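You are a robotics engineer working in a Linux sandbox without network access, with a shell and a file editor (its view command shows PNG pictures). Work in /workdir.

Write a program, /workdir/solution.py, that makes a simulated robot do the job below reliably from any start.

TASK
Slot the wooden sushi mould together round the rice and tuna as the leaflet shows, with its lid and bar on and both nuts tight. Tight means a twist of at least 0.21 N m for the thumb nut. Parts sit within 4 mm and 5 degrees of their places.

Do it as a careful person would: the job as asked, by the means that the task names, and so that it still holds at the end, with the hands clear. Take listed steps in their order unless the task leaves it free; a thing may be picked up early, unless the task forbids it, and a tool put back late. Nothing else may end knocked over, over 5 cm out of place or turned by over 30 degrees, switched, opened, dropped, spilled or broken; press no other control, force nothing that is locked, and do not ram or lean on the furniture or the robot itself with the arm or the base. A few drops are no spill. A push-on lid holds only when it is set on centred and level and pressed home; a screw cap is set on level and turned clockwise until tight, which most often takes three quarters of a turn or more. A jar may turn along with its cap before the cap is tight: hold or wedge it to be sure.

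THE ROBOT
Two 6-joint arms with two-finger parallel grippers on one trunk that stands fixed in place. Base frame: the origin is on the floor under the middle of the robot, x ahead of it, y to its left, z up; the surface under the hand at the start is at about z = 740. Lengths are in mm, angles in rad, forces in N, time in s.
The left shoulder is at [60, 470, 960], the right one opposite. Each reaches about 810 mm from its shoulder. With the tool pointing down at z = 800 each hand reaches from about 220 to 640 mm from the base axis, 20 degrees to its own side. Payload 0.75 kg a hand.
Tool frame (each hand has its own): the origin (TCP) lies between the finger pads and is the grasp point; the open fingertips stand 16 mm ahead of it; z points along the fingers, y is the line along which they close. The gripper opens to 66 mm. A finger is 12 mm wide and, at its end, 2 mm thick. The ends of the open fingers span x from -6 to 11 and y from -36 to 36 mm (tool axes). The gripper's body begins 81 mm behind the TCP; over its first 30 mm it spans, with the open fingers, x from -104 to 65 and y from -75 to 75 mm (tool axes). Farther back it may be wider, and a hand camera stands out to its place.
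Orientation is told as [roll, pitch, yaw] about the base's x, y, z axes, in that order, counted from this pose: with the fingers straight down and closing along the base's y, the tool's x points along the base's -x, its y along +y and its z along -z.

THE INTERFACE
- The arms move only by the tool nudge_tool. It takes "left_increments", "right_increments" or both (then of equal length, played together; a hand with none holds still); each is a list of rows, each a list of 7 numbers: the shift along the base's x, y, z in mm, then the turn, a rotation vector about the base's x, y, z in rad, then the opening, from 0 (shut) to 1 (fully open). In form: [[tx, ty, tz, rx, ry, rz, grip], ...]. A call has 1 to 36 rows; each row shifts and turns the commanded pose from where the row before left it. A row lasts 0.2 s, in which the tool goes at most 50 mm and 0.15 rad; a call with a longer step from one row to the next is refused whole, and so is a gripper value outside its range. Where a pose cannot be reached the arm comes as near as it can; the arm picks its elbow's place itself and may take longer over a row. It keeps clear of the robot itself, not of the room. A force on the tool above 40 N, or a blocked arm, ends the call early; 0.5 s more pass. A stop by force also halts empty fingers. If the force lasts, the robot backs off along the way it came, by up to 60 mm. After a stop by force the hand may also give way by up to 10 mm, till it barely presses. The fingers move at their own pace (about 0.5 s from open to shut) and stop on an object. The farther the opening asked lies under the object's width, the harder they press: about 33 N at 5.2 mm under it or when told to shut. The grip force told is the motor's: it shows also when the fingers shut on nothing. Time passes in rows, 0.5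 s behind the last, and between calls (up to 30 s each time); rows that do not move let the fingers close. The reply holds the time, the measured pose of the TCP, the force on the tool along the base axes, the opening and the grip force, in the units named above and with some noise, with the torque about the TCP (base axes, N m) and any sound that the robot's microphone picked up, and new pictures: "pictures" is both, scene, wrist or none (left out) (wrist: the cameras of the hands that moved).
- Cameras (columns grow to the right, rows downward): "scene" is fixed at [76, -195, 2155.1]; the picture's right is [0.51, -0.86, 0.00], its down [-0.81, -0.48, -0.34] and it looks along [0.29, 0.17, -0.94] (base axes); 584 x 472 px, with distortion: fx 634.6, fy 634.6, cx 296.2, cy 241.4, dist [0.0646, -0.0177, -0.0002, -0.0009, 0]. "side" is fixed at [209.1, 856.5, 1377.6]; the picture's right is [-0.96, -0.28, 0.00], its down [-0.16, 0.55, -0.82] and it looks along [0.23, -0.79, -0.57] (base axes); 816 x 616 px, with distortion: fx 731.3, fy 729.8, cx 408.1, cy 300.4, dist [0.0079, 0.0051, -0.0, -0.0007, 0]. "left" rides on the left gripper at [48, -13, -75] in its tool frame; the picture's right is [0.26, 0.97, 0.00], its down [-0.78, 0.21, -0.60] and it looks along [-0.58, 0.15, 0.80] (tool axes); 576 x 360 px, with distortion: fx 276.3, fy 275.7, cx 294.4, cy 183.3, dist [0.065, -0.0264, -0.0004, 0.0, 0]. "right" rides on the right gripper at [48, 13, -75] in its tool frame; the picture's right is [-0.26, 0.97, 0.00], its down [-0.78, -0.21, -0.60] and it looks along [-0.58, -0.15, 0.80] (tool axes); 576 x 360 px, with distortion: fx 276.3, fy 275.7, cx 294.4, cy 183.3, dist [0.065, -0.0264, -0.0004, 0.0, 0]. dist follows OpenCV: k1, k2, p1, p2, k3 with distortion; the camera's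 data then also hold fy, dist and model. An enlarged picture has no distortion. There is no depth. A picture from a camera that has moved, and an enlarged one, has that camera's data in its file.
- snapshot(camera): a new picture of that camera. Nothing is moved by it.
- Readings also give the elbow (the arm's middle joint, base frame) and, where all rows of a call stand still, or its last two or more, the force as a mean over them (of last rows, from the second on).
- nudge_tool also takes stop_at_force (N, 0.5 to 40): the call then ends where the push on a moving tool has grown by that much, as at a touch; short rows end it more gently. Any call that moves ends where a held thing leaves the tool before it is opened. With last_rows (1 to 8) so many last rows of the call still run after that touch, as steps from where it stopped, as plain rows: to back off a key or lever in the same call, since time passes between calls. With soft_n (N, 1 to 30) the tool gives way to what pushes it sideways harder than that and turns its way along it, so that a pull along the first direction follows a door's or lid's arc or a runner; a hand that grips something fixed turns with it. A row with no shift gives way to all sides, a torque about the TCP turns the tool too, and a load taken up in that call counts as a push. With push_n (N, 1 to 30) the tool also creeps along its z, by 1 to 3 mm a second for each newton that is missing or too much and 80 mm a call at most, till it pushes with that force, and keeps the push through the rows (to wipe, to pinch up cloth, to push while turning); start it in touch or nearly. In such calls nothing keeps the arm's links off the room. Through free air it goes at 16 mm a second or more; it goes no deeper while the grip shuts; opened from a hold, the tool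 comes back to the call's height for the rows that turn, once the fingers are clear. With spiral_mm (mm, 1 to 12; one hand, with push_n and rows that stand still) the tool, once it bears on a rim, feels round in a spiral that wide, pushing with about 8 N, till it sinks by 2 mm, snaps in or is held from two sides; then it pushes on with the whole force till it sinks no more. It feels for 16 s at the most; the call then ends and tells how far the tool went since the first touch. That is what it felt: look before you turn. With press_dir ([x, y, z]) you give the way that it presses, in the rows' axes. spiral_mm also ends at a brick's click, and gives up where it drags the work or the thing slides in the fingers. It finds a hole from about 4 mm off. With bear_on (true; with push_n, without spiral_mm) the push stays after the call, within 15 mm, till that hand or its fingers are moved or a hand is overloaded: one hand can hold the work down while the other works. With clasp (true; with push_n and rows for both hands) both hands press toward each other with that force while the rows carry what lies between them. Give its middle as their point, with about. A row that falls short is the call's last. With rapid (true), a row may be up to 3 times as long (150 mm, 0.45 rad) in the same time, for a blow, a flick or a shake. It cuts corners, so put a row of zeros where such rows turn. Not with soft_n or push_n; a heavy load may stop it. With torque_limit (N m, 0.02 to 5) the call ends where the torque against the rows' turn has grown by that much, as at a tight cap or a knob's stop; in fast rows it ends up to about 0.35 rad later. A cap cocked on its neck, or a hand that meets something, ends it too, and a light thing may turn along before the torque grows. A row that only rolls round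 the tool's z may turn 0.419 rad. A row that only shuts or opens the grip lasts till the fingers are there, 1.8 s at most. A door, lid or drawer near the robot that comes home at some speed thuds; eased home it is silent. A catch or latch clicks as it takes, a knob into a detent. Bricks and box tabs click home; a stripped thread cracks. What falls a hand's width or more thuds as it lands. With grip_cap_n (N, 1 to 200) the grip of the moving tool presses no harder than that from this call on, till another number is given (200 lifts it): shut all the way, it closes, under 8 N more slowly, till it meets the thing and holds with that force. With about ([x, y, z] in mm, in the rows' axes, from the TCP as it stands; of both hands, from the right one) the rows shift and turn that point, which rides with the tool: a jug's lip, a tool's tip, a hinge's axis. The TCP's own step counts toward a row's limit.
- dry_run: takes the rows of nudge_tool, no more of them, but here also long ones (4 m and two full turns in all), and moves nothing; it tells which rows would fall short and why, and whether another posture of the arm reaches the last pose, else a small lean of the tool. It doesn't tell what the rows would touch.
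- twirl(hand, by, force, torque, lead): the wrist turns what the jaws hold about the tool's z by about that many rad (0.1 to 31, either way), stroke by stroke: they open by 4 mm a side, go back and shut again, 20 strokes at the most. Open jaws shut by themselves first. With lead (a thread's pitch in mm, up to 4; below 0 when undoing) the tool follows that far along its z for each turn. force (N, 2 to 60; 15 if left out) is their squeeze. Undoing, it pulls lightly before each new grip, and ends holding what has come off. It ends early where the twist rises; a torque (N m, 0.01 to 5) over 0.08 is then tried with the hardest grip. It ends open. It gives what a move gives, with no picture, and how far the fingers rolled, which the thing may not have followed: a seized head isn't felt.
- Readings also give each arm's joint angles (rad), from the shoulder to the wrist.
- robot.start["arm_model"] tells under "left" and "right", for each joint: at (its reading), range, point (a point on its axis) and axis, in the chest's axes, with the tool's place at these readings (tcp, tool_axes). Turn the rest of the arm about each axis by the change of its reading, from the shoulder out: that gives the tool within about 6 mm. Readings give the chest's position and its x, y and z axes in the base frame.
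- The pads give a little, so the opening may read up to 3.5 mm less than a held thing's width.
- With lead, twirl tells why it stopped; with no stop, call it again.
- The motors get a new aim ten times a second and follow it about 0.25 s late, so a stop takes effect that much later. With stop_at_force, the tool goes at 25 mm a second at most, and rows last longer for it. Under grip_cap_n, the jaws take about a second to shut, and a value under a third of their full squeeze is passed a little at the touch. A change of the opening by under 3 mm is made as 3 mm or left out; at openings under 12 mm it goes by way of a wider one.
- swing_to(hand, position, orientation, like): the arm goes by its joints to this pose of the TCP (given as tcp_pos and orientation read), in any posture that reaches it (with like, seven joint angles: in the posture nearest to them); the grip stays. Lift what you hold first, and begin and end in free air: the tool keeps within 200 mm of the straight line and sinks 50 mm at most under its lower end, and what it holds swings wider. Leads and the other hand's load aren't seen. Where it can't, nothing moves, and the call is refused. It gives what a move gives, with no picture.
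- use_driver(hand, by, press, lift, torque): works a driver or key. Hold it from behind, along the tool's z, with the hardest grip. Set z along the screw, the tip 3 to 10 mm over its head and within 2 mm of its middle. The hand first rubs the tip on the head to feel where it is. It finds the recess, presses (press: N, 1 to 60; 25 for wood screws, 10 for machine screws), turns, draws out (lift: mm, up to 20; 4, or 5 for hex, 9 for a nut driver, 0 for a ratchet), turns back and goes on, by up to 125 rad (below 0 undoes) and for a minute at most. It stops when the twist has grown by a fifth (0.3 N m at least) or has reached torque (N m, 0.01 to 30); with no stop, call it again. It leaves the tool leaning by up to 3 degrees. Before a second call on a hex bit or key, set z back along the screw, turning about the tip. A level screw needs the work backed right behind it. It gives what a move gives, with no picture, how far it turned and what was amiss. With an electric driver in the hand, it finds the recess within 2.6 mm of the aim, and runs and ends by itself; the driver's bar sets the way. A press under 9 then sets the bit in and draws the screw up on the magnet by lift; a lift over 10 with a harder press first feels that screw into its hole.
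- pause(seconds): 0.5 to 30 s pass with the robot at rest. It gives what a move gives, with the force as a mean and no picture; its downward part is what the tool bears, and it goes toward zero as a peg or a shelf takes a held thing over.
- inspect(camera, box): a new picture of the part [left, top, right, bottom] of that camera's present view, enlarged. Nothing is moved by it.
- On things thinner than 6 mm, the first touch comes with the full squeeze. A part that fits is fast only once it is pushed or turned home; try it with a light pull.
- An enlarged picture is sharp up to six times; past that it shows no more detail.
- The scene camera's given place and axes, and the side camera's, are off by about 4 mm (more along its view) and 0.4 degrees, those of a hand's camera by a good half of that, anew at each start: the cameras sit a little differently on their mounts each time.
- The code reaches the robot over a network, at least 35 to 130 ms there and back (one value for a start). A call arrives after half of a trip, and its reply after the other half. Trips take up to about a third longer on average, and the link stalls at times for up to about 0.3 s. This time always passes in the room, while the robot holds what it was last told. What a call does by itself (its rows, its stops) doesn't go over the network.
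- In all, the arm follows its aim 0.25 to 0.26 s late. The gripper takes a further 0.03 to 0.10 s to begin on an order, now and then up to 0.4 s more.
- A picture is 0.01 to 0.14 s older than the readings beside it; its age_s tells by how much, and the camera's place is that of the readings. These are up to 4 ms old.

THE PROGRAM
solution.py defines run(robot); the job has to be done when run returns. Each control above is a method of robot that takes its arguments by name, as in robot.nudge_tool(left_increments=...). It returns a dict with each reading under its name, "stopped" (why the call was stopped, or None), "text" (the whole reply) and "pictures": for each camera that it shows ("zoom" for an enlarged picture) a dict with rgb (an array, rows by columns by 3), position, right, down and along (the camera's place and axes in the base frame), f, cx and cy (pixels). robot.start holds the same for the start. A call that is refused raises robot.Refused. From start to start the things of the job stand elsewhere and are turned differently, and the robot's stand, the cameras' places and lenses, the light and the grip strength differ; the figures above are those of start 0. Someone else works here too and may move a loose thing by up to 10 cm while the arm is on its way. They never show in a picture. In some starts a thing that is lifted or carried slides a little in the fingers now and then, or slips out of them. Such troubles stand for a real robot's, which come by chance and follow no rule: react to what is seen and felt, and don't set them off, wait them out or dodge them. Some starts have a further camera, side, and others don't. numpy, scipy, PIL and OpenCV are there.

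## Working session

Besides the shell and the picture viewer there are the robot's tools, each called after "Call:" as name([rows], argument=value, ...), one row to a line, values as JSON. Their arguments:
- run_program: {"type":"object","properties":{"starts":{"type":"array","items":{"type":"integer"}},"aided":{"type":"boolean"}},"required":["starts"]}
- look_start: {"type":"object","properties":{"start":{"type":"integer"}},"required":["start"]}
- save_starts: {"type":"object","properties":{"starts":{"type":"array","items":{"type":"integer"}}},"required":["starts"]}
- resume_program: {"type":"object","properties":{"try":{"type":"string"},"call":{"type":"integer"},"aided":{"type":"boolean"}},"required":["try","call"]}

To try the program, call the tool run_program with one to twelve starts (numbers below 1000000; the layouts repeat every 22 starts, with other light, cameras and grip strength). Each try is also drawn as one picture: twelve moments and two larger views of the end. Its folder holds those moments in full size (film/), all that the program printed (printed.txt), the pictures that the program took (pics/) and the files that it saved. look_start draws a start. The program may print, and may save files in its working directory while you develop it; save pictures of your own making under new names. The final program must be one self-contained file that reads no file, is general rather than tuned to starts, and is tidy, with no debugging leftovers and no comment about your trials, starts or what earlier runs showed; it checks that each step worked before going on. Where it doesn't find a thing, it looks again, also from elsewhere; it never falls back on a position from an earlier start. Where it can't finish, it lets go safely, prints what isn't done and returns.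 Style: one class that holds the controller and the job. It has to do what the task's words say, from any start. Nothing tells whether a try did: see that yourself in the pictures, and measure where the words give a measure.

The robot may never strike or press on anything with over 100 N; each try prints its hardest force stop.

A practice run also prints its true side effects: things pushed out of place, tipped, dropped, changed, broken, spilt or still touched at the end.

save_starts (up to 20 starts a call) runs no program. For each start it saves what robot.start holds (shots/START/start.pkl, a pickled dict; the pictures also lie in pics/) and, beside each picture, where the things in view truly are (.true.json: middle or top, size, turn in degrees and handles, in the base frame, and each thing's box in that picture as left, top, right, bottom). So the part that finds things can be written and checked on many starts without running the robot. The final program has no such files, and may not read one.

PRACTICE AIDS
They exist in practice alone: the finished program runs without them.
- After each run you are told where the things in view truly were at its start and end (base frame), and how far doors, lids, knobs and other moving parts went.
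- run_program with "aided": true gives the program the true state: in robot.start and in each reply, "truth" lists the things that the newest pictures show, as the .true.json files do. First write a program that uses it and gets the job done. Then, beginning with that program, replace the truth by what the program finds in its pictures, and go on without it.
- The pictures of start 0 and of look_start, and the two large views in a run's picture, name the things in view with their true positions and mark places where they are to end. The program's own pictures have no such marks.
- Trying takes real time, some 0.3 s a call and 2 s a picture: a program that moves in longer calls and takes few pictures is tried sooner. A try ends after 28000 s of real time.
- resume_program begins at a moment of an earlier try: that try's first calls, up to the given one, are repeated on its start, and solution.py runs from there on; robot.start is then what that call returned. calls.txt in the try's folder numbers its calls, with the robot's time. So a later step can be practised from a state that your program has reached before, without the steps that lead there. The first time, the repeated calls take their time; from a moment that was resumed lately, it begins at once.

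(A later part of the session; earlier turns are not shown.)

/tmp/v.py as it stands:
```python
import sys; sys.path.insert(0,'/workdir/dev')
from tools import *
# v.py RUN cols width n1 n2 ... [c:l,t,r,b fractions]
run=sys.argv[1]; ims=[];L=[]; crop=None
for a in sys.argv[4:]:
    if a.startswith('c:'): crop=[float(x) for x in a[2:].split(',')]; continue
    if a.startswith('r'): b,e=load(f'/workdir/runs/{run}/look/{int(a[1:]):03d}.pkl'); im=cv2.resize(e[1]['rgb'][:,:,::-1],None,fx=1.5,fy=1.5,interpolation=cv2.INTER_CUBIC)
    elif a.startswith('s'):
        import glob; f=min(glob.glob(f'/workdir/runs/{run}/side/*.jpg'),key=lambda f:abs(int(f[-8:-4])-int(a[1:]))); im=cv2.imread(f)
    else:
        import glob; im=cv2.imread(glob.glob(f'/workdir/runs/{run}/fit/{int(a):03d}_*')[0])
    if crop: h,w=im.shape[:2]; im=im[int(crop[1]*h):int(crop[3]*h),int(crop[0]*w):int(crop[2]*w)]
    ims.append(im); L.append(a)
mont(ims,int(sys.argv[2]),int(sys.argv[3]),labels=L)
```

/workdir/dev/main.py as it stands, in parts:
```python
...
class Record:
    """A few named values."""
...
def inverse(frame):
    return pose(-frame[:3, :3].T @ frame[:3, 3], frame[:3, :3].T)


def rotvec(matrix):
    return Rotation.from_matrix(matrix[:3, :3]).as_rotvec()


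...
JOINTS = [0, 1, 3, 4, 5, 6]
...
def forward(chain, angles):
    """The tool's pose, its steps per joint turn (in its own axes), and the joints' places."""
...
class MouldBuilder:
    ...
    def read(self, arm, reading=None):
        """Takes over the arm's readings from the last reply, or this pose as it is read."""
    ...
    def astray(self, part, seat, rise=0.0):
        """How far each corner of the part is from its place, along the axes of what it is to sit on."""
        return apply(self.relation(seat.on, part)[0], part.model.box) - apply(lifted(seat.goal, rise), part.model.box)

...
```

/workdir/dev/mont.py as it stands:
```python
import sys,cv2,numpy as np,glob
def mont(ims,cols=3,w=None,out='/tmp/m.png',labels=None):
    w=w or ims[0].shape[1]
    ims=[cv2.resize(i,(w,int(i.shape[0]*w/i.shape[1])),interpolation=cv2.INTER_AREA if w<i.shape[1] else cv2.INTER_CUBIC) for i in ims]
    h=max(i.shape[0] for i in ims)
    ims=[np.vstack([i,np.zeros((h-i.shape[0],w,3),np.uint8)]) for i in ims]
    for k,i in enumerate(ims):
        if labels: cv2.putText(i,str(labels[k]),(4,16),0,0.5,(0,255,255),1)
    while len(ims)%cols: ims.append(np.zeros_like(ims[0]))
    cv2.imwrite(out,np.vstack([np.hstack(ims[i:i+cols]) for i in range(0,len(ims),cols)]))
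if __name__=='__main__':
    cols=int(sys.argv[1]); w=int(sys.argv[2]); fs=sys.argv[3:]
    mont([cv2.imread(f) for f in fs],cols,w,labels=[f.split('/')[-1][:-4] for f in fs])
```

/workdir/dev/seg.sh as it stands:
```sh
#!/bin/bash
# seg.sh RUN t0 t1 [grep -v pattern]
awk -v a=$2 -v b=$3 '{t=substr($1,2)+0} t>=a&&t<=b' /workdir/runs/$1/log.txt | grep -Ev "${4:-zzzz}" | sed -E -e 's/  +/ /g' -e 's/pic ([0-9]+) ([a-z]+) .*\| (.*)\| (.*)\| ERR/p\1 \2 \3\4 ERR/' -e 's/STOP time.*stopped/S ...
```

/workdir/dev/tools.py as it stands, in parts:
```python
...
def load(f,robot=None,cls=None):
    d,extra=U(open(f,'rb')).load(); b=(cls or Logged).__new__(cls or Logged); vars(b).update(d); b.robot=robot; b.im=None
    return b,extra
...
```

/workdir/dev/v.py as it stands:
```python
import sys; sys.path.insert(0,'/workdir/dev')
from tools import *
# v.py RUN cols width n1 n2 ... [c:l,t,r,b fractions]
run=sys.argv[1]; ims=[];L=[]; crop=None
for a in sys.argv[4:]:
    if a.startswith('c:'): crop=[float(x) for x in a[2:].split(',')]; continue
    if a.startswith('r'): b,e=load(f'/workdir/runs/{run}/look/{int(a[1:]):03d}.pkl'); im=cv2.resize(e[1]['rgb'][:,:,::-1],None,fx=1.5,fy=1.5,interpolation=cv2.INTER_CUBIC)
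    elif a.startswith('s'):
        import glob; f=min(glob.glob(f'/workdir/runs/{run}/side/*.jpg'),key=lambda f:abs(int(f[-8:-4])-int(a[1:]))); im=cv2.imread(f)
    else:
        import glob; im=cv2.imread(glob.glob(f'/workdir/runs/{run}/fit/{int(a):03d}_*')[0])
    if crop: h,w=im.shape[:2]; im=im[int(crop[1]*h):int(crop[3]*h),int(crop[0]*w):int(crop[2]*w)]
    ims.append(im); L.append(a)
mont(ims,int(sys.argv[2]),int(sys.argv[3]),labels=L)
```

```bash
cd /workdir; grep -h -E "STOP" runs/023_start*/log.txt runs/017_start*/log.txt | cut -c1-10 | wc -l; sed -i "s/self.log('STOP',t\[:400\].replace('\\\\n',' \/ '))/self.log('STOP',reply['stopped'],t[-200:].replace('\\\\n',' \/ ') if not reply['stopped'] else '')/" dev/tools.py; grep -n "'STOP'" dev/tools.py; bash dev/seg.sh 023_start3 404 470 zzz 150; for s in 5 8 10 11; do echo == $s; grep -E "PLAN (long|end)|RELEASED|SETBACK|STOP|SOUND|MOVED" runs/023_start$s/log.txt | sed -E 's/  +/ /g; s/STOP time.*/STOP/; s/cost.*//' | cut -c1-150 | head -n 18; done
```

```text
146
75:        if reply['stopped'] or 'out of reach' in t: self.log('STOP',reply['stopped'],t[-200:].replace('\n',' / ') if not reply['stopped'] else '')
[404] p100 left lon56/101 lon52/101  ERR[0.2 1. 0.8] yaw 0.0 tilt 1.1/1
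[404] p101 right lon72/163 lon56/163  ERR[-0.4 0. -0.2] yaw 0.2 tilt 1.1/1
[404] RELEASED long wall True [-1.2 0.3 1.8 -0. 1. -0.1]
[404] MARK seat3 call 242
[404] PLAN long wall right cost 0.0 direct [ 3.8 0. 54.7] pitch 0.0 roll 0
[405] travel right [ 446.8 -163.9 892.8] room 26 rise 0
[414] p102 right lon69/104 lon69/104  ERR[ 1.5 -0.4 -0.5] yaw 0.1 tilt 0.1/0
[416] travel right [ 446.8 -163.9 852.7] room 26 rise 0
[420] p103 right lon62/177 lon57/177  ERR[ 1.5 -0.4 -0.5] yaw 0.1 tilt 0.1/0
[424] p104 right lon64/186 lon61/186  ERR[ 1.5 -0.4 -0.5] yaw 0.1 tilt 0.1/0
[424] close_in [1.3 0.9 0.1]
[429] STOP time: 428.6 / left_tcp_pos: [409.2, 180.6, 990.0] / left_orientation: [0.0, -0.508, -2.262] / left_contact_force: [-0.4, -0.3, -0.4] / left
[429] SETBACK the long wall is not in the fingers
[433] travel left [ 70. 190. 1010.] room 26 rise 0
[443] travel right [ 70. -190. 1010.] room 26 rise 0
[451] MOVED long wall [ 446.1 -160.1 799.6] [447.0, -161.0, 774.0] -90.0 0
[451] pic 105 scene
[451] pic 106 scene bas55/366 ric67/31 tun36/33 tun51/40 lon70/76 lon68/114 end75/62 end75/62 lid67/101 bar79/132 nut72/24 boa78/383 | bas55/366 ric66
[451] PLAN long wall right cost 0.0 direct [ 3.8 0. 54.7] pitch 0.0 roll 0
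[451] travel left [410.7 182.7 985.4] room 26 rise 0
[458] travel right [ 446.2 -164.5 893.5] room 26 rise 0
[466] p107 right lon69/99 lon66/99  ERR[ 1.3 -0.4 -1. ] yaw -0.0 tilt 0.3/0
[468] travel right [ 446.5 -164.7 852.2] room 26 rise 0
== 5
[190] RELEASED rice True [1.1 1. 1.2 0.3 0.5 0.2]
[202] SETBACK the tuna is not where it was
[222] MOVED tuna [486.1 235.3 754.1] [457.0, 187.0, 754.0] 30.0 0
[274] RELEASED tuna True [ 0.6 -0.6 0.2 0.2 0.7 0.1]
[318] RELEASED tuna True [-5.1 -1.3 1. 0.1 1. -0.1]
[318] PLAN long wall right 
[396] RELEASED long wall True [ 4.4 -0.6 4.7 -0.3 -2.1 -0.9]
[396] PLAN long wall right 
[480] RELEASED long wall True [ 2.1 -0.6 2.3 -0.2 -1.3 -0.6]
[480] PLAN end wall right 
[616] RELEASED end wall True [ 0.6 -0.7 15.2 -0.9 -2.8 0.5]
[616] PLAN end wall right 
[845] SETBACK the end wall does not go in
[848] STOP
 except Setback as e: b.log('SETBACK',e); recover(b)
== 8
[206] RELEASED rice True [ 1.8 -0.5 0.8 0.2 -0.3 -0.2]
[254] RELEASED tuna True [ 0.7 -1.1 -0. -0.5 0.1 0.1]
[309] RELEASED tuna True [ 1.8 1.4 -0.1 1.2 -0.3 0.4]
[309] PLAN long wall right 
[418] RELEASED long wall True [-0.3 1.2 2.4 0.2 0. 0.2]
[418] PLAN long wall right 
[516] RELEASED long wall True [ 0.3 0. 2.5 -0.4 0. -0.1]
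[516] PLAN end wall right 
[669] RELEASED end wall True [ 1.4 -0.1 20.5 -0.9 5.7 -0.4]
[669] PLAN end wall right 
[915] SETBACK the end wall does not go in
[964] RELEASED end wall True [ 1.2 0.6 1.1 -0.1 -0.7 -0.1]
[988] MOVED long wall [310.4 -24.3 787.3] [285.0, -29.0, 828.0] 83.0 9
[988] MOVED end wall [ 277.8 -112.1 805.2] [245.0, -111.0, 834.0] 173.0 8
[988] PLAN end wall right 
[1015] SETBACK the end wall is not where it was
[1033] PLAN end wall right 
[1060] SETBACK the end wall is not where it was
== 10
[202] RELEASED rice True [ 2.3 2.4 0.3 0.3 -0.2 -0.4]
[248] RELEASED tuna True [-1.9 -1.6 0.1 -0.8 0.1 0.5]
[299] RELEASED tuna True [ 1.6 1.4 0. 0.5 0.1 -0.5]
[299] PLAN long wall right 
[383] RELEASED long wall True [ 0.1 0.8 2.8 -0.3 0.2 -0. ]
[383] PLAN long wall right 
[453] RELEASED long wall True [ 6.8 -0.4 4.5 0.7 -1.8 -0.5]
[453] PLAN end wall right 
[683] SETBACK the end wall does not go in
[727] RELEASED end wall True [-1.6 -3. 1.9 0.4 -1. -1.2]
[748] MOVED long wall [241. -22.3 787.6] [500.0, -158.0, 774.0] 89.0 1
[748] PLAN end wall right 
[870] RELEASED end wall True [ 0.6 -1.3 8.6 -0.1 2.7 -0.8]
[870] PLAN end wall right 
[924] STOP
[924] SETBACK the end wall has met something over its place
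 except Setback as e: b.log('SETBACK',e); recover(b)
== 11
[190] RELEASED rice True [ 2.1 1.2 0.5 0.2 -0. 0.4]
[238] RELEASED tuna True [-2.2 -1.6 -0. -0.7 -0. 0.3]
[300] RELEASED tuna True [-2.2 -0.9 0.1 -0.6 0.2 0.5]
[300] PLAN long wall right 
[383] RELEASED long wall True [-0.5 0.6 3.7 0.8 -0.2 -0.2]
[383] PLAN long wall right 
[468] RELEASED long wall True [-1.3 -0.2 3.6 0.5 2.2 -0.1]
[468] PLAN end wall right 
[626] STOP
[681] RELEASED end wall True [-1.5 -0.3 18. 0.1 2. 0.2]
[681] PLAN end wall right 
[815] SETBACK the end wall does not go in
[822] STOP
 except Setback as e: b.log('SETBACK',e); recover(b)
```

```bash
cd /workdir; grep -E "RELEASED (long|end)" runs/017_start*/log.txt | sed -E 's/  +/ /g; s/runs.017_//; s/.log.txt//' ; grep -E "lower|down|RELEASED|PLAN" runs/017_start3/log.txt | sed -E 's/  +/ /g' | awk '/PLAN long/{f=1} f' | head -n 40 | cut -c1-110
```

```text
start11:[392] RELEASED long wall True [-0.2 0.4 0.7 0.7 -0.5 -0.2]
start11:[451] RELEASED long wall True [ 0. -0.7 -0.2 -0.2 0.3 0. ]
start11:[540] RELEASED end wall True [-1.2 -0.8 0.6 -0.3 -0.2 -0.5]
start3:[437] RELEASED long wall True [-0.3 0.4 -0.2 0.3 0.3 0.3]
start3:[509] RELEASED long wall True [-1.4 -0.2 1.5 0.1 1.3 -0.2]
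start3:[671] RELEASED end wall True [ 0.6 1. -0.9 -0.9 -0.4 0.4]
start4:[388] RELEASED long wall True [ 0.6 0.1 1.1 -0. -0.6 0. ]
start4:[472] RELEASED long wall True [-1.4 -0.1 1.6 0.2 1.3 -0.2]
start5:[489] RELEASED long wall True [ 0.7 0.3 -0.4 0.1 0.1 -0. ]
start5:[551] RELEASED long wall True [ 1.8 -0.1 1.6 -0.1 -1.3 -0. ]
start5:[626] RELEASED end wall True [ 0.3 -1.1 0.7 -0.4 -0.1 0.6]
start5:[812] RELEASED end wall True [ 0.7 -3.3 0.6 0.1 -0.1 0.8]
start5:[1025] RELEASED end wall True [ 0.3 -2.7 2.9 -1.1 -0.6 1.6]
start5:[1277] RELEASED end wall True [ 2.8 0.8 -0.1 -0.1 -0.5 1. ]
start5:[1492] RELEASED end wall True [ 1.9 -2.8 0.6 0.1 -0.2 0.5]
start8:[404] RELEASED long wall True [-0.1 0.8 -0.6 0. -0. -0.3]
start8:[516] RELEASED long wall True [ 0.3 -0.2 0.3 -0.1 -0.6 -0. ]
[293] PLAN long wall right cost 0.0 direct [ 3.8 0. 60.2] pitch 0.0 roll 0
[380] lower 4 lag 1.2 [0.2 1. 1.2] [0.1, 1.5, 3.5]
[381] lower -3 lag 2.6 [1.6 1.1 3.6] [-0.5, 1.4, 9.9]
[381] down True [1.5 0.8 4.4]
[430] lower 4 lag 0.1 [0.6 1.1 0.5] [-0.3, 3.4, 4.7]
[431] lower -3 lag 2.1 [2.1 0.9 3.2] [-1.5, -1.0, 11.3]
[431] down True [0.9 0.9 4.2]
[437] RELEASED long wall True [-0.3 0.4 -0.2 0.3 0.3 0.3]
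[437] PLAN long wall right cost 0.0 direct [ 3.8 0. 60.2] pitch 0.0 roll 0
[502] lower 4 lag 0.2 [0.2 0.7 0.4] [1.1, 1.4, 4.2]
[503] lower -3 lag 1.7 [2. 0.6 2.3] [1.4, 1.9, 11.3]
[503] down True [1.1 0.8 3.8]
[509] RELEASED long wall True [-1.4 -0.2 1.5 0.1 1.3 -0.2]
[509] PLAN end wall right cost 0.5 direct [17.3 0. 57.6] pitch 0.3 roll 0
[598] lower 44 lag 2.0 [1.6 0.3 2.1] [0.5, 1.2, 5.6]
[600] lower 35 lag 3.4 [2.3 0.4 3.4] [0.2, 1.0, 5.7]
[601] lower 25 lag 3.5 [2.1 0.4 3.6] [0.2, 0.8, 6.9]
[603] lower 15 lag 7.7 [3.3 0.7 8. ] [-1.2, -1.7, 15.5]
[604] lower 6 lag 10.3 [ 4. 6.1 10.4] [-7.2, -5.9, 22.0]
[606] lower -4 lag 7.8 [4.5 3.9 8.2] [-6.6, -7.0, 23.0]
[606] down True [ 1.8 6.6 26.5]
[657] lower 44 lag 1.4 [1.5 0.3 1.5] [-0.1, 0.1, 5.2]
[659] lower 35 lag 2.9 [1.8 0.2 2.9] [0.9, 1.0, 6.2]
[661] lower 25 lag 2.1 [1.8 0.1 2.2] [1.3, 1.3, 6.3]
[662] lower 15 lag 7.5 [2.5 0.6 7.7] [-1.5, -0.8, 12.6]
[664] lower 6 lag 3.2 [2.1 1.9 3.2] [0.7, 2.3, 5.3]
[665] lower -4 lag 0.0 [2.4 0.9 0.2] [-0.5, 0.3, 9.8]
[665] down True [0.8 0.8 0.8]
[671] RELEASED end wall True [ 0.6 1. -0.9 -0.9 -0.4 0.4]
[671] PLAN end wall right cost 3.2 direct [14.7 -0. 59.6] pitch 0.6 roll 0
[711] lower 44 lag 1.9 [0.6 0.1 2. ] [-0.5, -0.4, 6.1]
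[713] lower 35 lag 7.7 [1.5 1.3 8.1] [-1.1, 0.2, 9.5]
[714] lower 25 lag 15.4 [ 3.9 2.7 16.7] [-4.1, -9.7, 16.1]
[714] down False [ 2.6 2.2 40.8]
[734] lower 44 lag 1.7 [1.5 0.2 1.9] [1.1, 2.4, 4.1]
[736] lower 35 lag 6.3 [3.2 0.9 6.7] [-0.3, 0.9, 7.9]
[737] lower 25 lag 5.7 [4.4 0.6 6.2] [-0.4, 1.9, 7.7]
[739] lower 15 lag 9.6 [ 4.8 0.7 10.3] [-2.1, -1.6, 10.4]
[740] lower 6 lag 19.3 [ 6.8 1.4 20.8] [-3.4, -2.6, 19.7]
[740] down False [ 7.1 0.5 24.1]
```

```bash
cd /workdir; grep -E "lower|down|RELEASED|PLAN" runs/023_start8/log.txt | sed -E 's/  +/ /g' | awk '/PLAN long/{f=1} f' | head -n 36 | cut -c1-130; ls runs/023_start8/side | tr '\n' ' '; ls runs/017_start3/side | tr '\n' ' '
```

```text
[309] PLAN long wall right cost 0.0 direct [ 3.8 0. 54.7] pitch 0.0 roll 0
[412] lower 5 0 lag 0.1 [ 0.5 -0.3 0.1] [0.6 0.8 0.3] [0.4, 1.7, 3.4]
[412] down True [0.4 1.6 4.9]
[418] RELEASED long wall True [-0.3 1.2 2.4 0.2 0. 0.2]
[418] PLAN long wall right cost 0.0 direct [ 3.8 0. 54.7] pitch 0.0 roll 0
[508] lower 6 0 lag -0.2 [ 0. -0.5 -0.2] [0.1 0.8 0.3] [0.2, 0.7, 3.2]
[509] lower 0 0 lag 2.3 [ 0.3 -0.7 2.3] [0.4 1. 2.7] [2.2, 2.1, 5.4]
[510] lower 0 4 lag 1.8 [ 0.5 -1.1 1.8] [0.7 1.3 2.5] [-2.8, -6.8, 3.5]
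[510] down True [0.4 0.3 2.5]
[516] RELEASED long wall True [ 0.3 0. 2.5 -0.4 0. -0.1]
[516] PLAN end wall right cost 0.5 direct [17.3 0. 49.6] pitch 0.3 roll 0
[592] lower 47 0 lag 0.7 [-0. -0.6 0.7] [0.4 0.7 0.9] [0.0, 0.3, 4.1]
[594] lower 40 0 lag 1.8 [-0.1 -0.9 1.8] [0.4 1. 1.9] [0.3, 0.6, 7.6]
[595] lower 33 0 lag 1.9 [ 1. -1. 1.9] [1.1 1.1 2. ] [-0.5, 0.2, 6.5]
[596] lower 26 0 lag 2.3 [ 1.3 -0.3 2.3] [1.5 0.3 2.3] [0.1, 1.2, 6.8]
[598] lower 19 0 lag 5.2 [ 1.6 -0.9 5.2] [1.9 1. 5.5] [-1.7, 0.1, 12.8]
[599] lower 19 4 lag 1.4 [2.4 1. 1.4] [2.7 1. 1.5] [-3.8, -4.9, 15.1]
[600] lower 12 0 lag 4.9 [2.7 1.8 4.9] [2.9 1.8 5. ] [-5.2, -5.4, 14.2]
[602] lower 5 0 lag 6.3 [2.9 1.3 6.3] [3.7 1.5 6.6] [-3.4, -2.7, 15.5]
[603] lower 5 4 lag 2.1 [2.9 0.4 2.1] [3.4 0.6 2.5] [-4.6, -8.3, 14.8]
[604] lower 5 8 lag 0.8 [2.8 0.2 0.8] [3.2 0.5 1.2] [-6.9, -9.5, 21.5]
[604] down True [ 1. 7.5 27. ]
[656] lower 47 0 lag -0.3 [ 1.1 1.1 -0.3] [1.4 1.2 0.5] [0.7, 1.3, 3.6]
[658] lower 39 0 lag 1.7 [1.1 1.1 1.7] [1.7 1.2 1.9] [-1.0, 1.2, 6.2]
[659] lower 32 0 lag 2.0 [1.4 0.2 2. ] [1.8 0.3 2.1] [0.4, 0.6, 6.4]
[660] lower 25 0 lag 1.7 [1.4 0.6 1.7] [1.8 0.6 1.7] [-1.2, 1.1, 6.5]
[662] lower 17 0 lag 4.4 [2.1 0.5 4.4] [2.4 0.5 4.5] [-2.3, -0.7, 12.4]
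[663] lower 17 4 lag 1.1 [2.3 2. 1.1] [2.6 2. 1.2] [-5.2, -6.2, 13.6]
[663] down True [ 1. 3. 18.6]
[669] RELEASED end wall True [ 1.4 -0.1 20.5 -0.9 5.7 -0.4]
[669] PLAN end wall right cost 1.8 direct [19.3 0. 48.6] pitch 0.45 roll 0
[756] lower 47 0 lag 0.9 [ 0.1 -0.2 0.9] [0.2 0.3 1.1] [-1.6, -1.3, 3.8]
[758] lower 40 0 lag 4.2 [2. 0. 4.2] [2.7 0.1 4.4] [-0.3, 1.5, 5.8]
[760] lower 33 0 lag 4.4 [ 2.5 -0.2 4.4] [2.8 0.3 4.7] [-0.7, 1.0, 6.7]
[761] lower 26 0 lag 5.5 [ 2.3 -0.5 5.5] [2.7 0.6 5.9] [-0.1, 1.1, 6.9]
[762] lower 26 4 lag 5.2 [ 2.5 -0.6 5.2] [2.9 0.7 5.6] [-0.8, -2.4, 5.9]
0200.jpg 0248.jpg 0302.jpg 0412.jpg 0510.jpg 0604.jpg 0663.jpg 0767.jpg 0820.jpg 0856.jpg 0911.jpg 0957.jpg 0185.jpg 0235.jpg 0288.jpg 0381.jpg 0431.jpg 0503.jpg 0606.jpg 0665.jpg 0714.jpg 0740.jpg 0760.jpg 0780.jpg 
```

```bash
cd /workdir; bash dev/seg.sh 023_start8 650 670 "lower|travel" 120; python dev/v.py 023_start8 2 1500 s510 s604 s663 s767 && echo ok
```

```text
[650] p177 right end77/98 end75/98  ERR[-0.5 0.4 0.2] yaw -0.6 tilt 0.1/1
[650] p178 left end63/103 end64/103  ERR[-0.4 0.3 1.3] yaw -0.8 tilt 0.2/1
[650] hold 10.8 [-16.2 0.5 -41.6 0.9 11.3 -0.5]
[650] align 10 [0.2 0.4 0.7] [1.9 0.5 0.3]
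[654] p179 right end72/96 end75/96  ERR[0.4 0.7 0.7] yaw 0.2 tilt 0.5/0
[654] p180 left end67/103 end66/103  ERR[ 0.3 -0.3 1.3] yaw -1.0 tilt 0.6/0
[654] hold 10.8 [-16.1 0.6 -41.8 0.9 11.4 -0.7]
[654] align 11 [1.1 0.3 0.2] [2.8 1. 1.1]
[663] p181 right end53/98 end64/98  ERR[ 0. 0.6 -1.4] yaw 0.2 tilt 0.3/6
[663] p182 left end66/55 end34/55  ERR[ 0. 0.6 -1.4] yaw 0.2 tilt 0.3/6
[663] hold 11.0 [-16.1 0.6 -41.8 0.9 11.4 -0.7]
[663] down True [ 1. 3. 18.6]
[669] SHIFTED left end wall [-1.4 1.3 1.3 -0.9 5.6 -0.9]
[669] p183 left end38/66 end66/66  ERR[-1. -0. -0.2] yaw -0.7 tilt 5.7/7
[669] p184 right end76/74 end73/74  ERR[-0.9 0.6 0.4] yaw -0.1 tilt 5.8/7
[669] RELEASED end wall True [ 1.4 -0.1 20.5 -0.9 5.7 -0.4]
[669] MARK seat5 call 410
[669] PLAN end wall right cost 1.8 direct [19.3 0. 48.6] pitch 0.45 roll 0
ok
```

View /tmp/m.png

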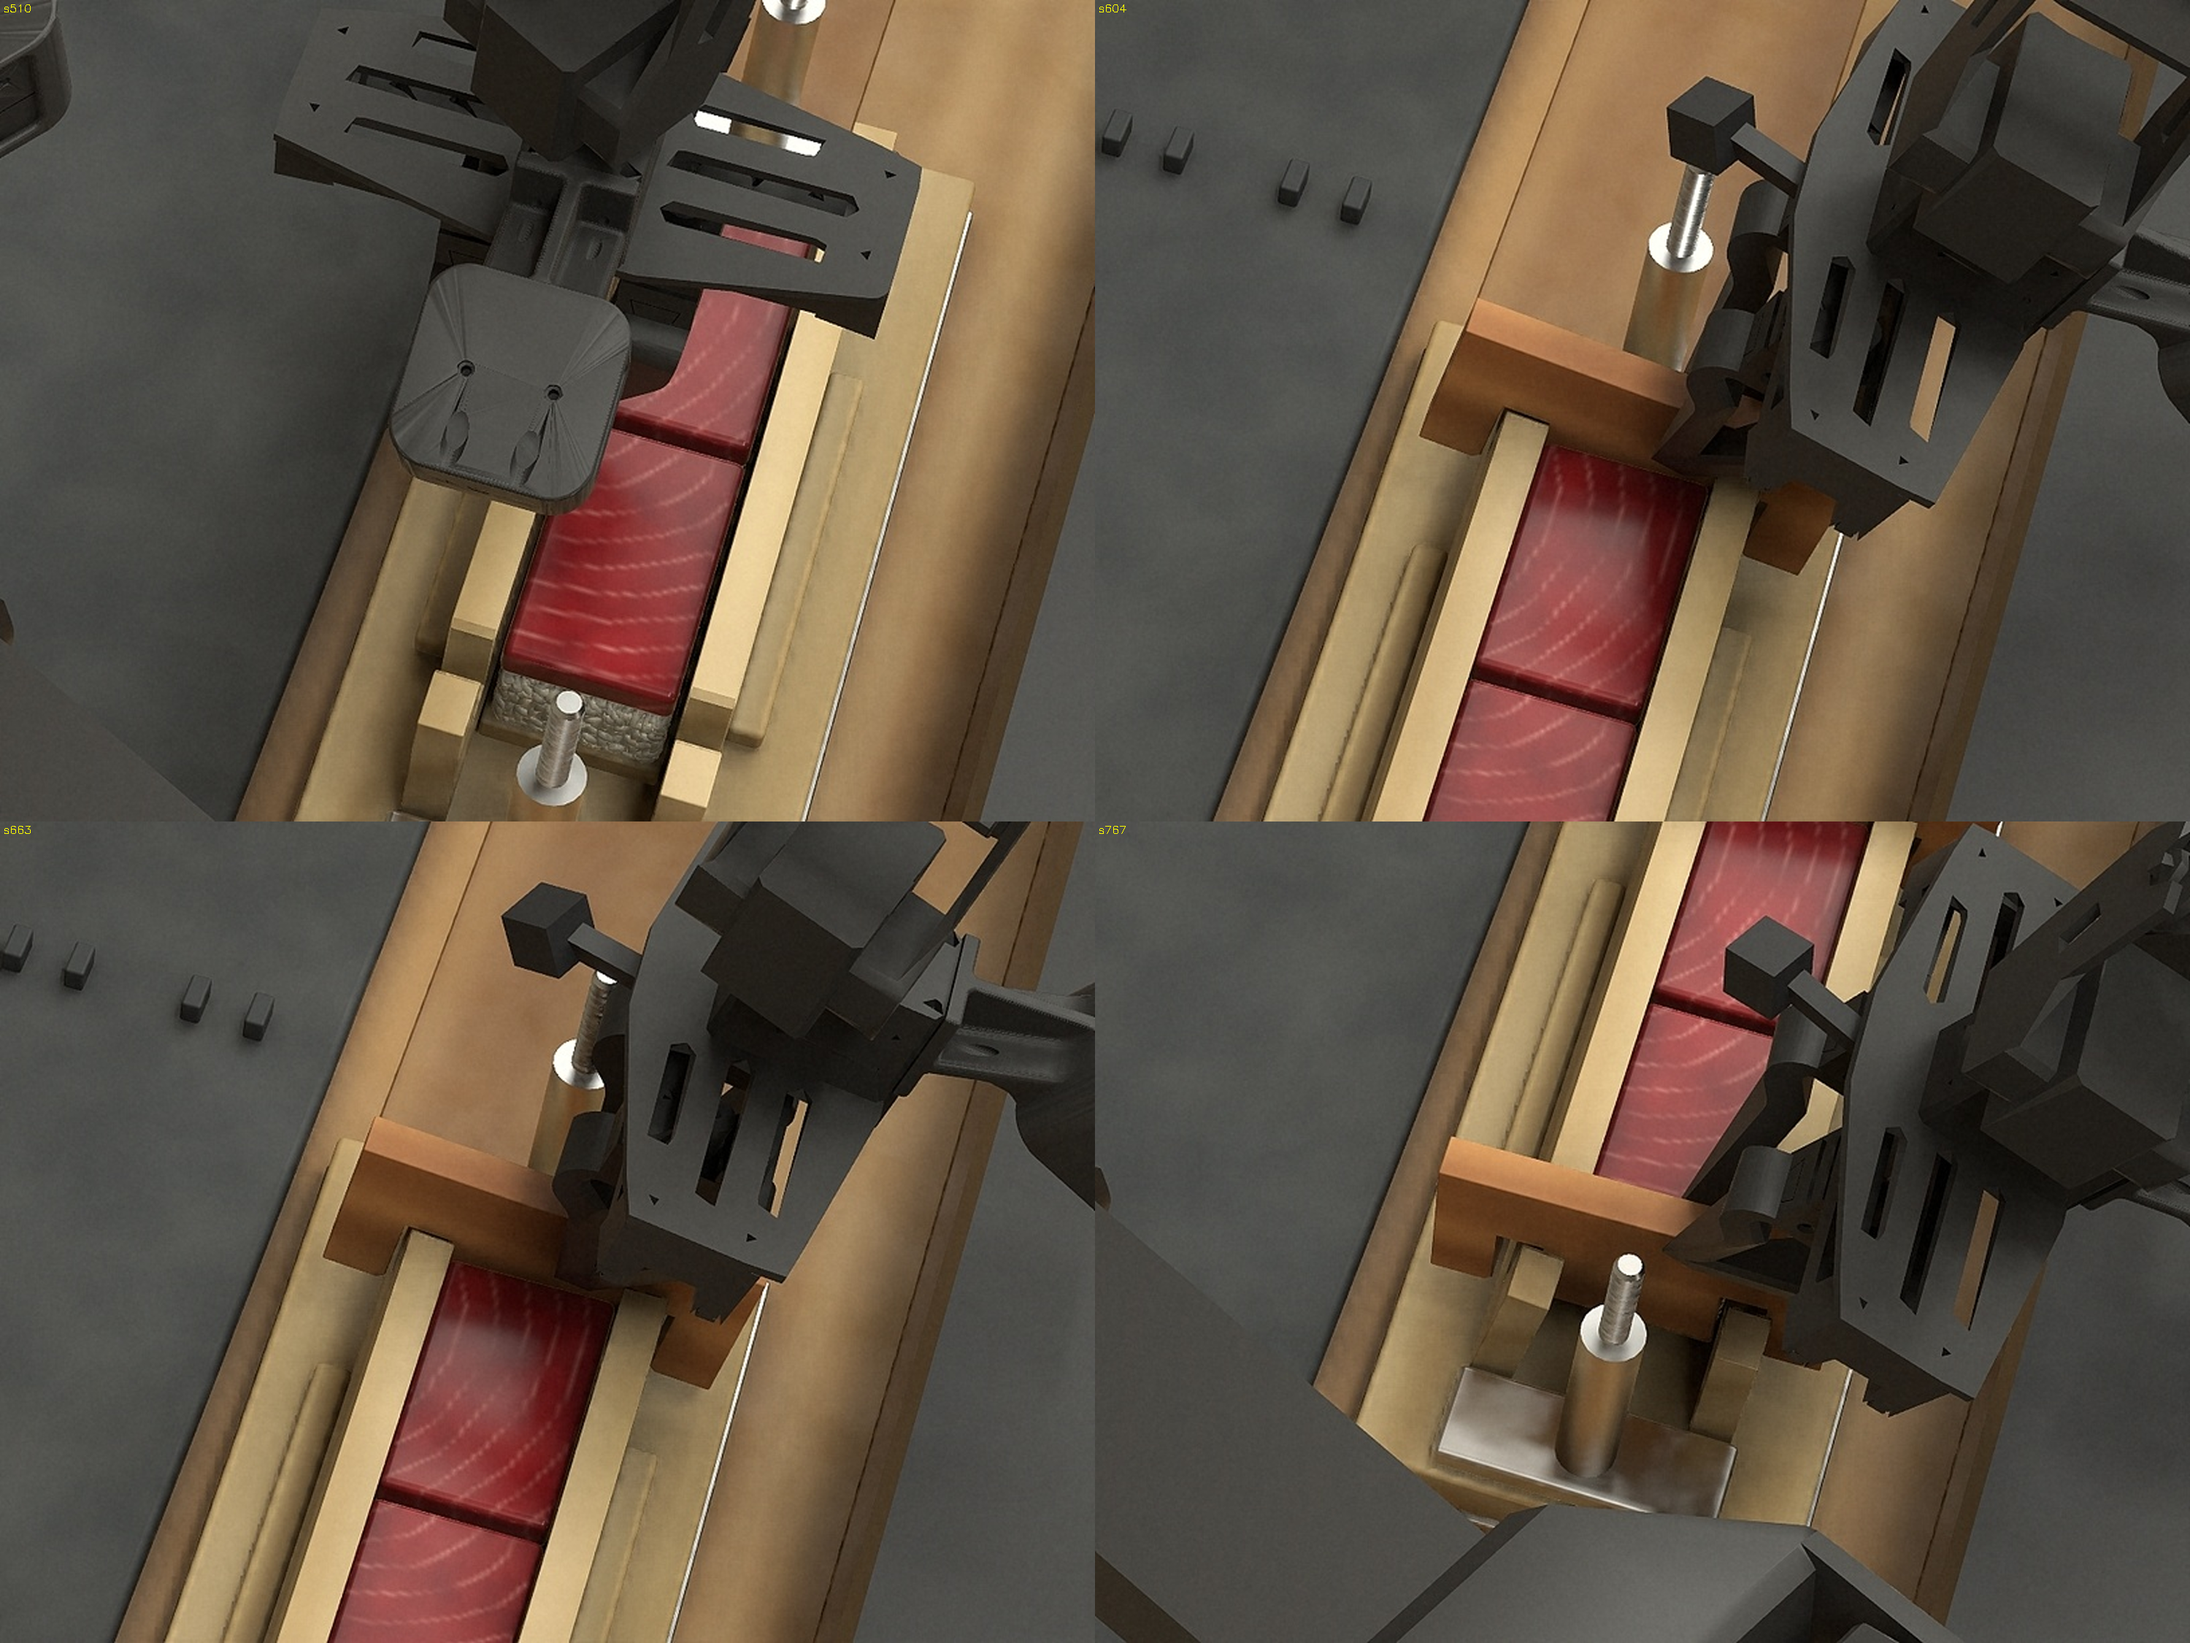

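```bash
cd /workdir; python dev/v.py 023_start8 2 900 179 180 && echo ok; grep -E "align" runs/023_start8/log.txt | awk '{t=substr($1,2)+0} t>540&&t<660' | sed -E 's/  +/ /g'
```

```text
ok
[558] align 0 [0.5 0.4 0.4] [2.1 1. 1. ]
[562] align 1 [0. 0.6 0.2] [2.1 1.5 0.9]
[566] align 2 [0.5 0.1 0.6] [1.4 0.8 0.2]
[570] align 3 [0.7 0.4 0.2] [1.7 1.3 0.7]
[574] align 4 [1. 0.3 0.4] [2.3 1.1 0.5]
[578] align 5 [0.4 0.5 0.6] [1.5 1.2 0.4]
[582] align 6 [0.6 0.3 0.1] [1.7 1.1 0.4]
[586] align 7 [0.2 0.5 0.2] [2.2 0.6 0.7]
[590] align 8 [0.4 0.4 0.1] [1.3 0.9 0.7]
[611] align 0 [0.9 0.4 0.3] [2.6 1. 1.5]
[615] align 1 [0.6 0.1 0.5] [1.6 0.9 0.6]
[619] align 2 [0.6 0.7 0.4] [1.3 1.6 0.1]
[623] align 3 [0.7 0.2 0.9] [2.7 0.6 1.4]
[627] align 4 [0.2 0.9 0.5] [1.6 0.2 0.5]
[631] align 5 [1. 0.3 0.6] [1.5 0.9 0.2]
[635] align 6 [0.7 0. 0.3] [2.1 1.2 0.6]
[639] align 7 [0.2 0.4 0.4] [1.8 0.9 0.2]
[643] align 8 [0.4 0.8 0.4] [2. 1.8 0.7]
[647] align 9 [1.1 0.1 1.3] [3.1 1. 1.4]
[650] align 10 [0.2 0.4 0.7] [1.9 0.5 0.3]
[654] align 11 [1.1 0.3 0.2] [2.8 1. 1.1]
```

```bash
cd /workdir; cat > /tmp/t1.py <<'EOF'
import sys; sys.path.insert(0,'/workdir/dev')
from tools import *
for run,ns in (('023_start8',range(159,181,2)),('023_start0',(72,74,76,80,82,97,99))):
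  for n in ns:
    b,e=load(f'/workdir/runs/{run}/look/{n:03d}.pkl'); arm=b.right; a1=arm.angles.copy(); p1=arm.reading.copy(); A=b.astray(arm.held,Record(on=b.base,goal=np.eye(4))).mean(0)
    b.read(arm); print(n,e[0],'creep mrad',(a1-arm.angles)*1e3,'mm',(p1-arm.reading)[:3,3],'miss',(arm.target-arm.angles)*1e3,'way',arm.way.astype(int))
EOF
python /tmp/t1.py
```

```text
159 right creep mrad [-0.2 -4.   6.1  1.9  0.1 -0.4] mm [-0.9 -1.7 -0. ] miss [-0.5 -3.6  4.6 -1.2 -4.7  2.4] way [ 1  1  1 -1 -1  1]
161 right creep mrad [-0.6 -3.   6.3  0.7 -1.7 -1.5] mm [-0.6 -1.6 -0.4] miss [-3.4  0.2  0.4  3.1 -0.9 -6.9] way [ 1  1  1 -1 -1  1]
163 right creep mrad [-0.5 -3.3  6.5  1.3 -1.8 -0.8] mm [-0.7 -1.6 -0.4] miss [ 0.8  1.3 -5.7  1.6  7.8  1.4] way [ 1  1  1 -1 -1  1]
165 right creep mrad [-1.2 -3.   5.4  2.5 -0.9 -2.7] mm [-0.6 -1.5 -0.3] miss [ 3.1  0.1  2.  -3.2 -1.6  9.3] way [ 1  1  1 -1 -1  1]
167 right creep mrad [-0.2 -3.5  7.   1.8 -2.2 -1.1] mm [-1.  -1.6 -0.4] miss [ 0.3  1.   0.5 -0.9  1.9 -3.6] way [ 1  1  1 -1 -1  1]
169 right creep mrad [-0.1 -4.   6.2  1.8 -0.9 -1.2] mm [-1.  -1.5 -0.1] miss [ 0.9  2.3 -4.8  0.   5.3 -1.7] way [ 1  1  1 -1 -1  1]
171 right creep mrad [-0.3 -3.8  6.1  2.9 -1.1 -2.2] mm [-1.  -1.5 -0.1] miss [ 1.2  0.4  0.9 -0.9 -1.2  1.3] way [ 1  1  1 -1 -1  1]
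173 right creep mrad [-1.4 -5.1  8.4  2.9 -2.7 -3.3] mm [-0.8 -2.  -0.2] miss [ -3.5  -3.3   6.9   1.9 -12.2  -2.9] way [ 1  1  1 -1 -1  1]
175 right creep mrad [-0.2 -4.1  8.   0.9 -3.7  0.5] mm [-0.9 -1.6 -0.4] miss [ 2.3  0.6 -5.6 -2.1  6.2  2. ] way [ 1  1  1 -1 -1  1]
177 right creep mrad [-0.7 -3.4  6.7  1.3 -1.8 -0.8] mm [-0.7 -1.7 -0.4] miss [-0.8  1.4 -0.8  3.4  1.  -1.5] way [ 1  1  1 -1 -1  1]
179 right creep mrad [-1.  -3.9  7.5  1.5 -2.6 -2.8] mm [-0.7 -1.8 -0.4] miss [  0.2  -2.7   5.3   0.  -10.4  -2.3] way [ 1  1  1 -1 -1  1]
72 right creep mrad [-1.3  5.1 -7.4  0.5  4.1 -4.1] mm [ 0.9  0.8 -0.6] miss [-1.7 -0.8  1.   3.8 -0.1 -8.6] way [-1  1  1 -1 -1 -1]
74 right creep mrad [-1.3  4.4 -6.7  1.8  3.2 -4.3] mm [ 0.7  0.8 -0.4] miss [-1.4 -1.9  2.5  4.2 -1.8 -0.4] way [-1  1  1 -1 -1 -1]
76 right creep mrad [-1.5  4.1 -6.9  1.4  4.6 -3.5] mm [ 0.8  0.6 -0.2] miss [-2.7  0.5  1.4  1.2 -1.5  1. ] way [-1  1  1 -1 -1 -1]
80 right creep mrad [-1.4  3.8 -6.6  1.9  3.2 -3.7] mm [ 0.7  0.9 -0.2] miss [-0.5  0.6 -3.2 -0.8  4.3  1. ] way [-1  1  1 -1 -1 -1]
82 right creep mrad [-1.1  4.3 -7.5  0.9  4.5 -3.3] mm [ 0.7  0.9 -0.2] miss [-0.4 -2.8  2.   1.5 -4.5 -0.1] way [-1  1  1 -1 -1 -1]
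97 right creep mrad [ 2.8  1.3 -2.  -1.8  0.4  1.9] mm [-0.8  0.9 -0.1] miss [-0.6  0.6 -3.1  4.1  3.9  0.4] way [ 1  1  1 -1 -1  1]
99 right creep mrad [ 3.2  1.1 -2.5 -1.9  0.5  2.8] mm [-0.9  1.1  0.1] miss [ 1.2 -0.2  0.4  0.8 -3.2  1.5] way [ 1  1  1 -1 -1  1]
```

```bash
cd /workdir; cat > /tmp/t1.py <<'EOF'
import sys; sys.path.insert(0,'/workdir/dev')
from tools import *
np.set_printoptions(precision=2)
for run in ('023_start8','023_start0'):
  for n in (3,4,5,7,9,12,30,31,50,72,73,90,91,120):
    b,e=load(f'/workdir/runs/{run}/look/{n:03d}.pkl')
    if e[0]=='scene': continue
    arm=getattr(b,e[0]); b.read(arm); C=inverse(arm.reading)@e[1]['frame']
    print(n,e[0],C[:3,3],arm.camera.rest[:3,3],np.degrees(rotvec(inverse(arm.camera.rest)@C)),round(arm.gap))
EOF
python /tmp/t1.py
```

```text
3 left [ 47.83 -12.6  -75.22] [ 47.3  -12.63 -75.32] [-0.03 -0.06 -0.02] 66
4 left [ 48.21 -12.62 -74.99] [ 47.3  -12.63 -75.32] [-0.15 -0.07  0.03] 66
5 left [ 47.65 -12.56 -74.9 ] [ 47.3  -12.63 -75.32] [-0.03 -0.05 -0.01] 66
7 right [ 48.31  13.26 -75.5 ] [ 48.13  11.88 -75.72] [-0.04  0.08  0.02] 66
9 right [ 48.29  11.79 -75.61] [ 48.13  11.88 -75.72] [0.07 0.19 0.03] 66
12 left [ 47.74 -12.62 -74.81] [ 47.3  -12.63 -75.32] [-0.18 -0.13  0.09] 45
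30 right [ 47.47  13.35 -75.94] [ 48.13  11.88 -75.72] [-0.01  0.04  0.05] 66
31 left [ 47.74 -12.68 -75.15] [ 47.3  -12.63 -75.32] [-0.11 -0.11 -0.04] 45
50 left [ 47.35 -12.9  -75.24] [ 47.3  -12.63 -75.32] [-0.11  0.01  0.1 ] 44
72 right [ 46.84  12.32 -75.57] [ 48.13  11.88 -75.72] [-0.1   0.03  0.07] 11
73 right [ 46.84  12.33 -75.67] [ 48.13  11.88 -75.72] [-0.09  0.04  0.08] 11
90 right [ 48.4   13.18 -75.57] [ 48.13  11.88 -75.72] [-0.05  0.04  0.02] 11
91 left [ 47.96 -12.61 -75.07] [ 47.3  -12.63 -75.32] [-0.15 -0.14 -0.01] 66
120 right [ 48.8   13.22 -74.74] [ 48.13  11.88 -75.72] [0.05 0.07 0.1 ] 11
3 left [ 47.67 -12.91 -74.8 ] [ 47.82 -12.89 -74.93] [0.02 0.02 0.04] 66
4 left [ 47.3  -12.88 -75.04] [ 47.82 -12.89 -74.93] [0.02 0.01 0.05] 66
5 left [ 47.59 -13.32 -74.63] [ 47.82 -12.89 -74.93] [-0.03 -0.    0.03] 66
7 right [ 46.83  12.41 -75.67] [ 47.74  13.48 -75.63] [ 0.09  0.06 -0.05] 66
9 right [ 47.51  13.34 -75.19] [ 47.74  13.48 -75.63] [ 0.05  0.14 -0.03] 66
12 left [ 47.38 -12.88 -74.97] [ 47.82 -12.89 -74.93] [ 0.04 -0.01  0.11] 45
30 left [ 47.81 -12.45 -75.11] [ 47.82 -12.89 -74.93] [-0.01 -0.01  0.1 ] 45
31 right [ 46.96  11.89 -75.  ] [ 47.74  13.48 -75.63] [ 0.14  0.1  -0.05] 66
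50 left [ 47.84 -12.75 -75.24] [ 47.82 -12.89 -74.93] [-0.03 -0.05  0.05] 62
72 right [ 46.9   12.45 -75.1 ] [ 47.74  13.48 -75.63] [ 0.1   0.11 -0.1 ] 11
73 left [ 47.46 -12.5  -75.03] [ 47.82 -12.89 -74.93] [-0.05  0.02  0.06] 66
90 right [ 48.4   12.62 -75.32] [ 47.74  13.48 -75.63] [0.11 0.05 0.03] 28
91 right [ 48.63  12.63 -75.68] [ 47.74  13.48 -75.63] [ 0.04  0.09 -0.02] 11
120 right [ 47.98  11.63 -75.53] [ 47.74  13.48 -75.63] [ 0.03  0.07 -0.08] 11
```

```bash
cd /workdir; cat > /tmp/t1.py <<'EOF'
import sys; sys.path.insert(0,'/workdir/dev')
from tools import *
import glob
np.set_printoptions(precision=2)
for run in ('023_start8','023_start0','023_start3'):
  D={'left':[],'right':[]}
  for f in sorted(glob.glob(f'/workdir/runs/{run}/look/*.pkl'))[:140]:
    b,e=load(f)
    if e[0]=='scene': continue
    arm=getattr(b,e[0]); b.read(arm); q=np.array(b.reply[e[0]+'_joint angles'])[JOINTS]
    D[e[0]].append((arm.reading,e[1]['frame'],arm.parent.rest@forward(arm.chain,q)[0]))
  for k,L in D.items():
    for nm,i in (('reading',0),('fk',2)):
      A=np.concatenate([np.c_[np.eye(3),l[i][:3,:3]] for l in L]); y=np.concatenate([(l[1]-l[i])[:3,3] for l in L])
      s=np.linalg.lstsq(A,y,rcond=None)[0]; r=(A@s-y).reshape(-1,3)
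      rest=getattr(b,k).camera.rest
      y2=np.concatenate([rotvec(l[1]@inverse(l[i]@rest)) for l in L])*57.3; s2=np.linalg.lstsq(A,y2,rcond=None)[0]; r2=(A@s2-y2).reshape(-1,3)
      print(run,k,nm,'d',s[:3],'m',s[3:],'res',r.std(0),'rot',s2,r2.std(0))
EOF
python /tmp/t1.py
```

```text
023_start8 left reading d [ 0.14  0.18 -0.04] m [ 47.68 -12.68 -75.1 ] res [0.19 0.16 0.16] rot [-0.01  0.05 -0.02  0.01 -0.11  0.05] [0.03 0.04 0.04]
023_start8 left fk d [0.05 0.05 0.15] m [ 47.76 -12.7  -74.92] res [0.32 0.24 0.31] rot [ 0.01  0.06 -0.02  0.02 -0.1   0.06] [0.04 0.04 0.05]
023_start8 right reading d [-0.4  -0.91  0.68] m [ 47.66  12.64 -74.83] res [0.17 0.17 0.26] rot [-0.01  0.05  0.05 -0.05 -0.04  0.04] [0.06 0.05 0.04]
023_start8 right fk d [-0.54 -1.11  0.06] m [ 47.71  12.64 -75.38] res [0.3  0.26 0.38] rot [-0.01  0.07  0.04 -0.03 -0.05  0.06] [0.05 0.06 0.05]
023_start0 left reading d [-0.07 -0.22  0.37] m [ 47.65 -12.61 -74.73] res [0.14 0.18 0.13] rot [-0.01 -0.   -0.03 -0.01  0.03  0.04] [0.05 0.04 0.05]
023_start0 left fk d [-0.29 -0.21 -0.12] m [ 47.66 -12.51 -75.09] res [0.2  0.17 0.28] rot [-0.01 -0.   -0.07 -0.01  0.02 -0.01] [0.04 0.05 0.04]
023_start0 right reading d [-0.04  0.87  0.49] m [ 47.69  12.58 -74.96] res [0.16 0.15 0.17] rot [-0.02 -0.   -0.01 -0.06  0.03 -0.1 ] [0.04 0.03 0.03]
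023_start0 right fk d [-0.12  1.02 -0.01] m [ 47.83  12.61 -75.42] res [0.25 0.21 0.32] rot [-0.03 -0.    0.05 -0.07  0.02 -0.03] [0.05 0.04 0.05]
023_start3 left reading d [-0.22  0.31  0.19] m [ 47.75 -12.58 -74.95] res [0.18 0.16 0.18] rot [-0.06 -0.   -0.08 -0.07  0.06 -0.06] [0.04 0.03 0.05]
023_start3 left fk d [-0.18  0.12  0.38] m [ 47.71 -12.67 -74.54] res [0.21 0.24 0.35] rot [-0.06 -0.02 -0.11 -0.07  0.05 -0.11] [0.05 0.05 0.05]
023_start3 right reading d [ 0.85 -0.61  0.51] m [ 47.7   12.62 -75.06] res [0.19 0.16 0.24] rot [-0.06 -0.02 -0.05 -0.07  0.02 -0.09] [0.04 0.05 0.04]
023_start3 right fk d [ 0.79 -0.85  0.55] m [ 47.62  12.6  -74.78] res [0.25 0.25 0.41] rot [-0.07 -0.   -0.12 -0.06  0.02 -0.15] [0.06 0.05 0.04]
```

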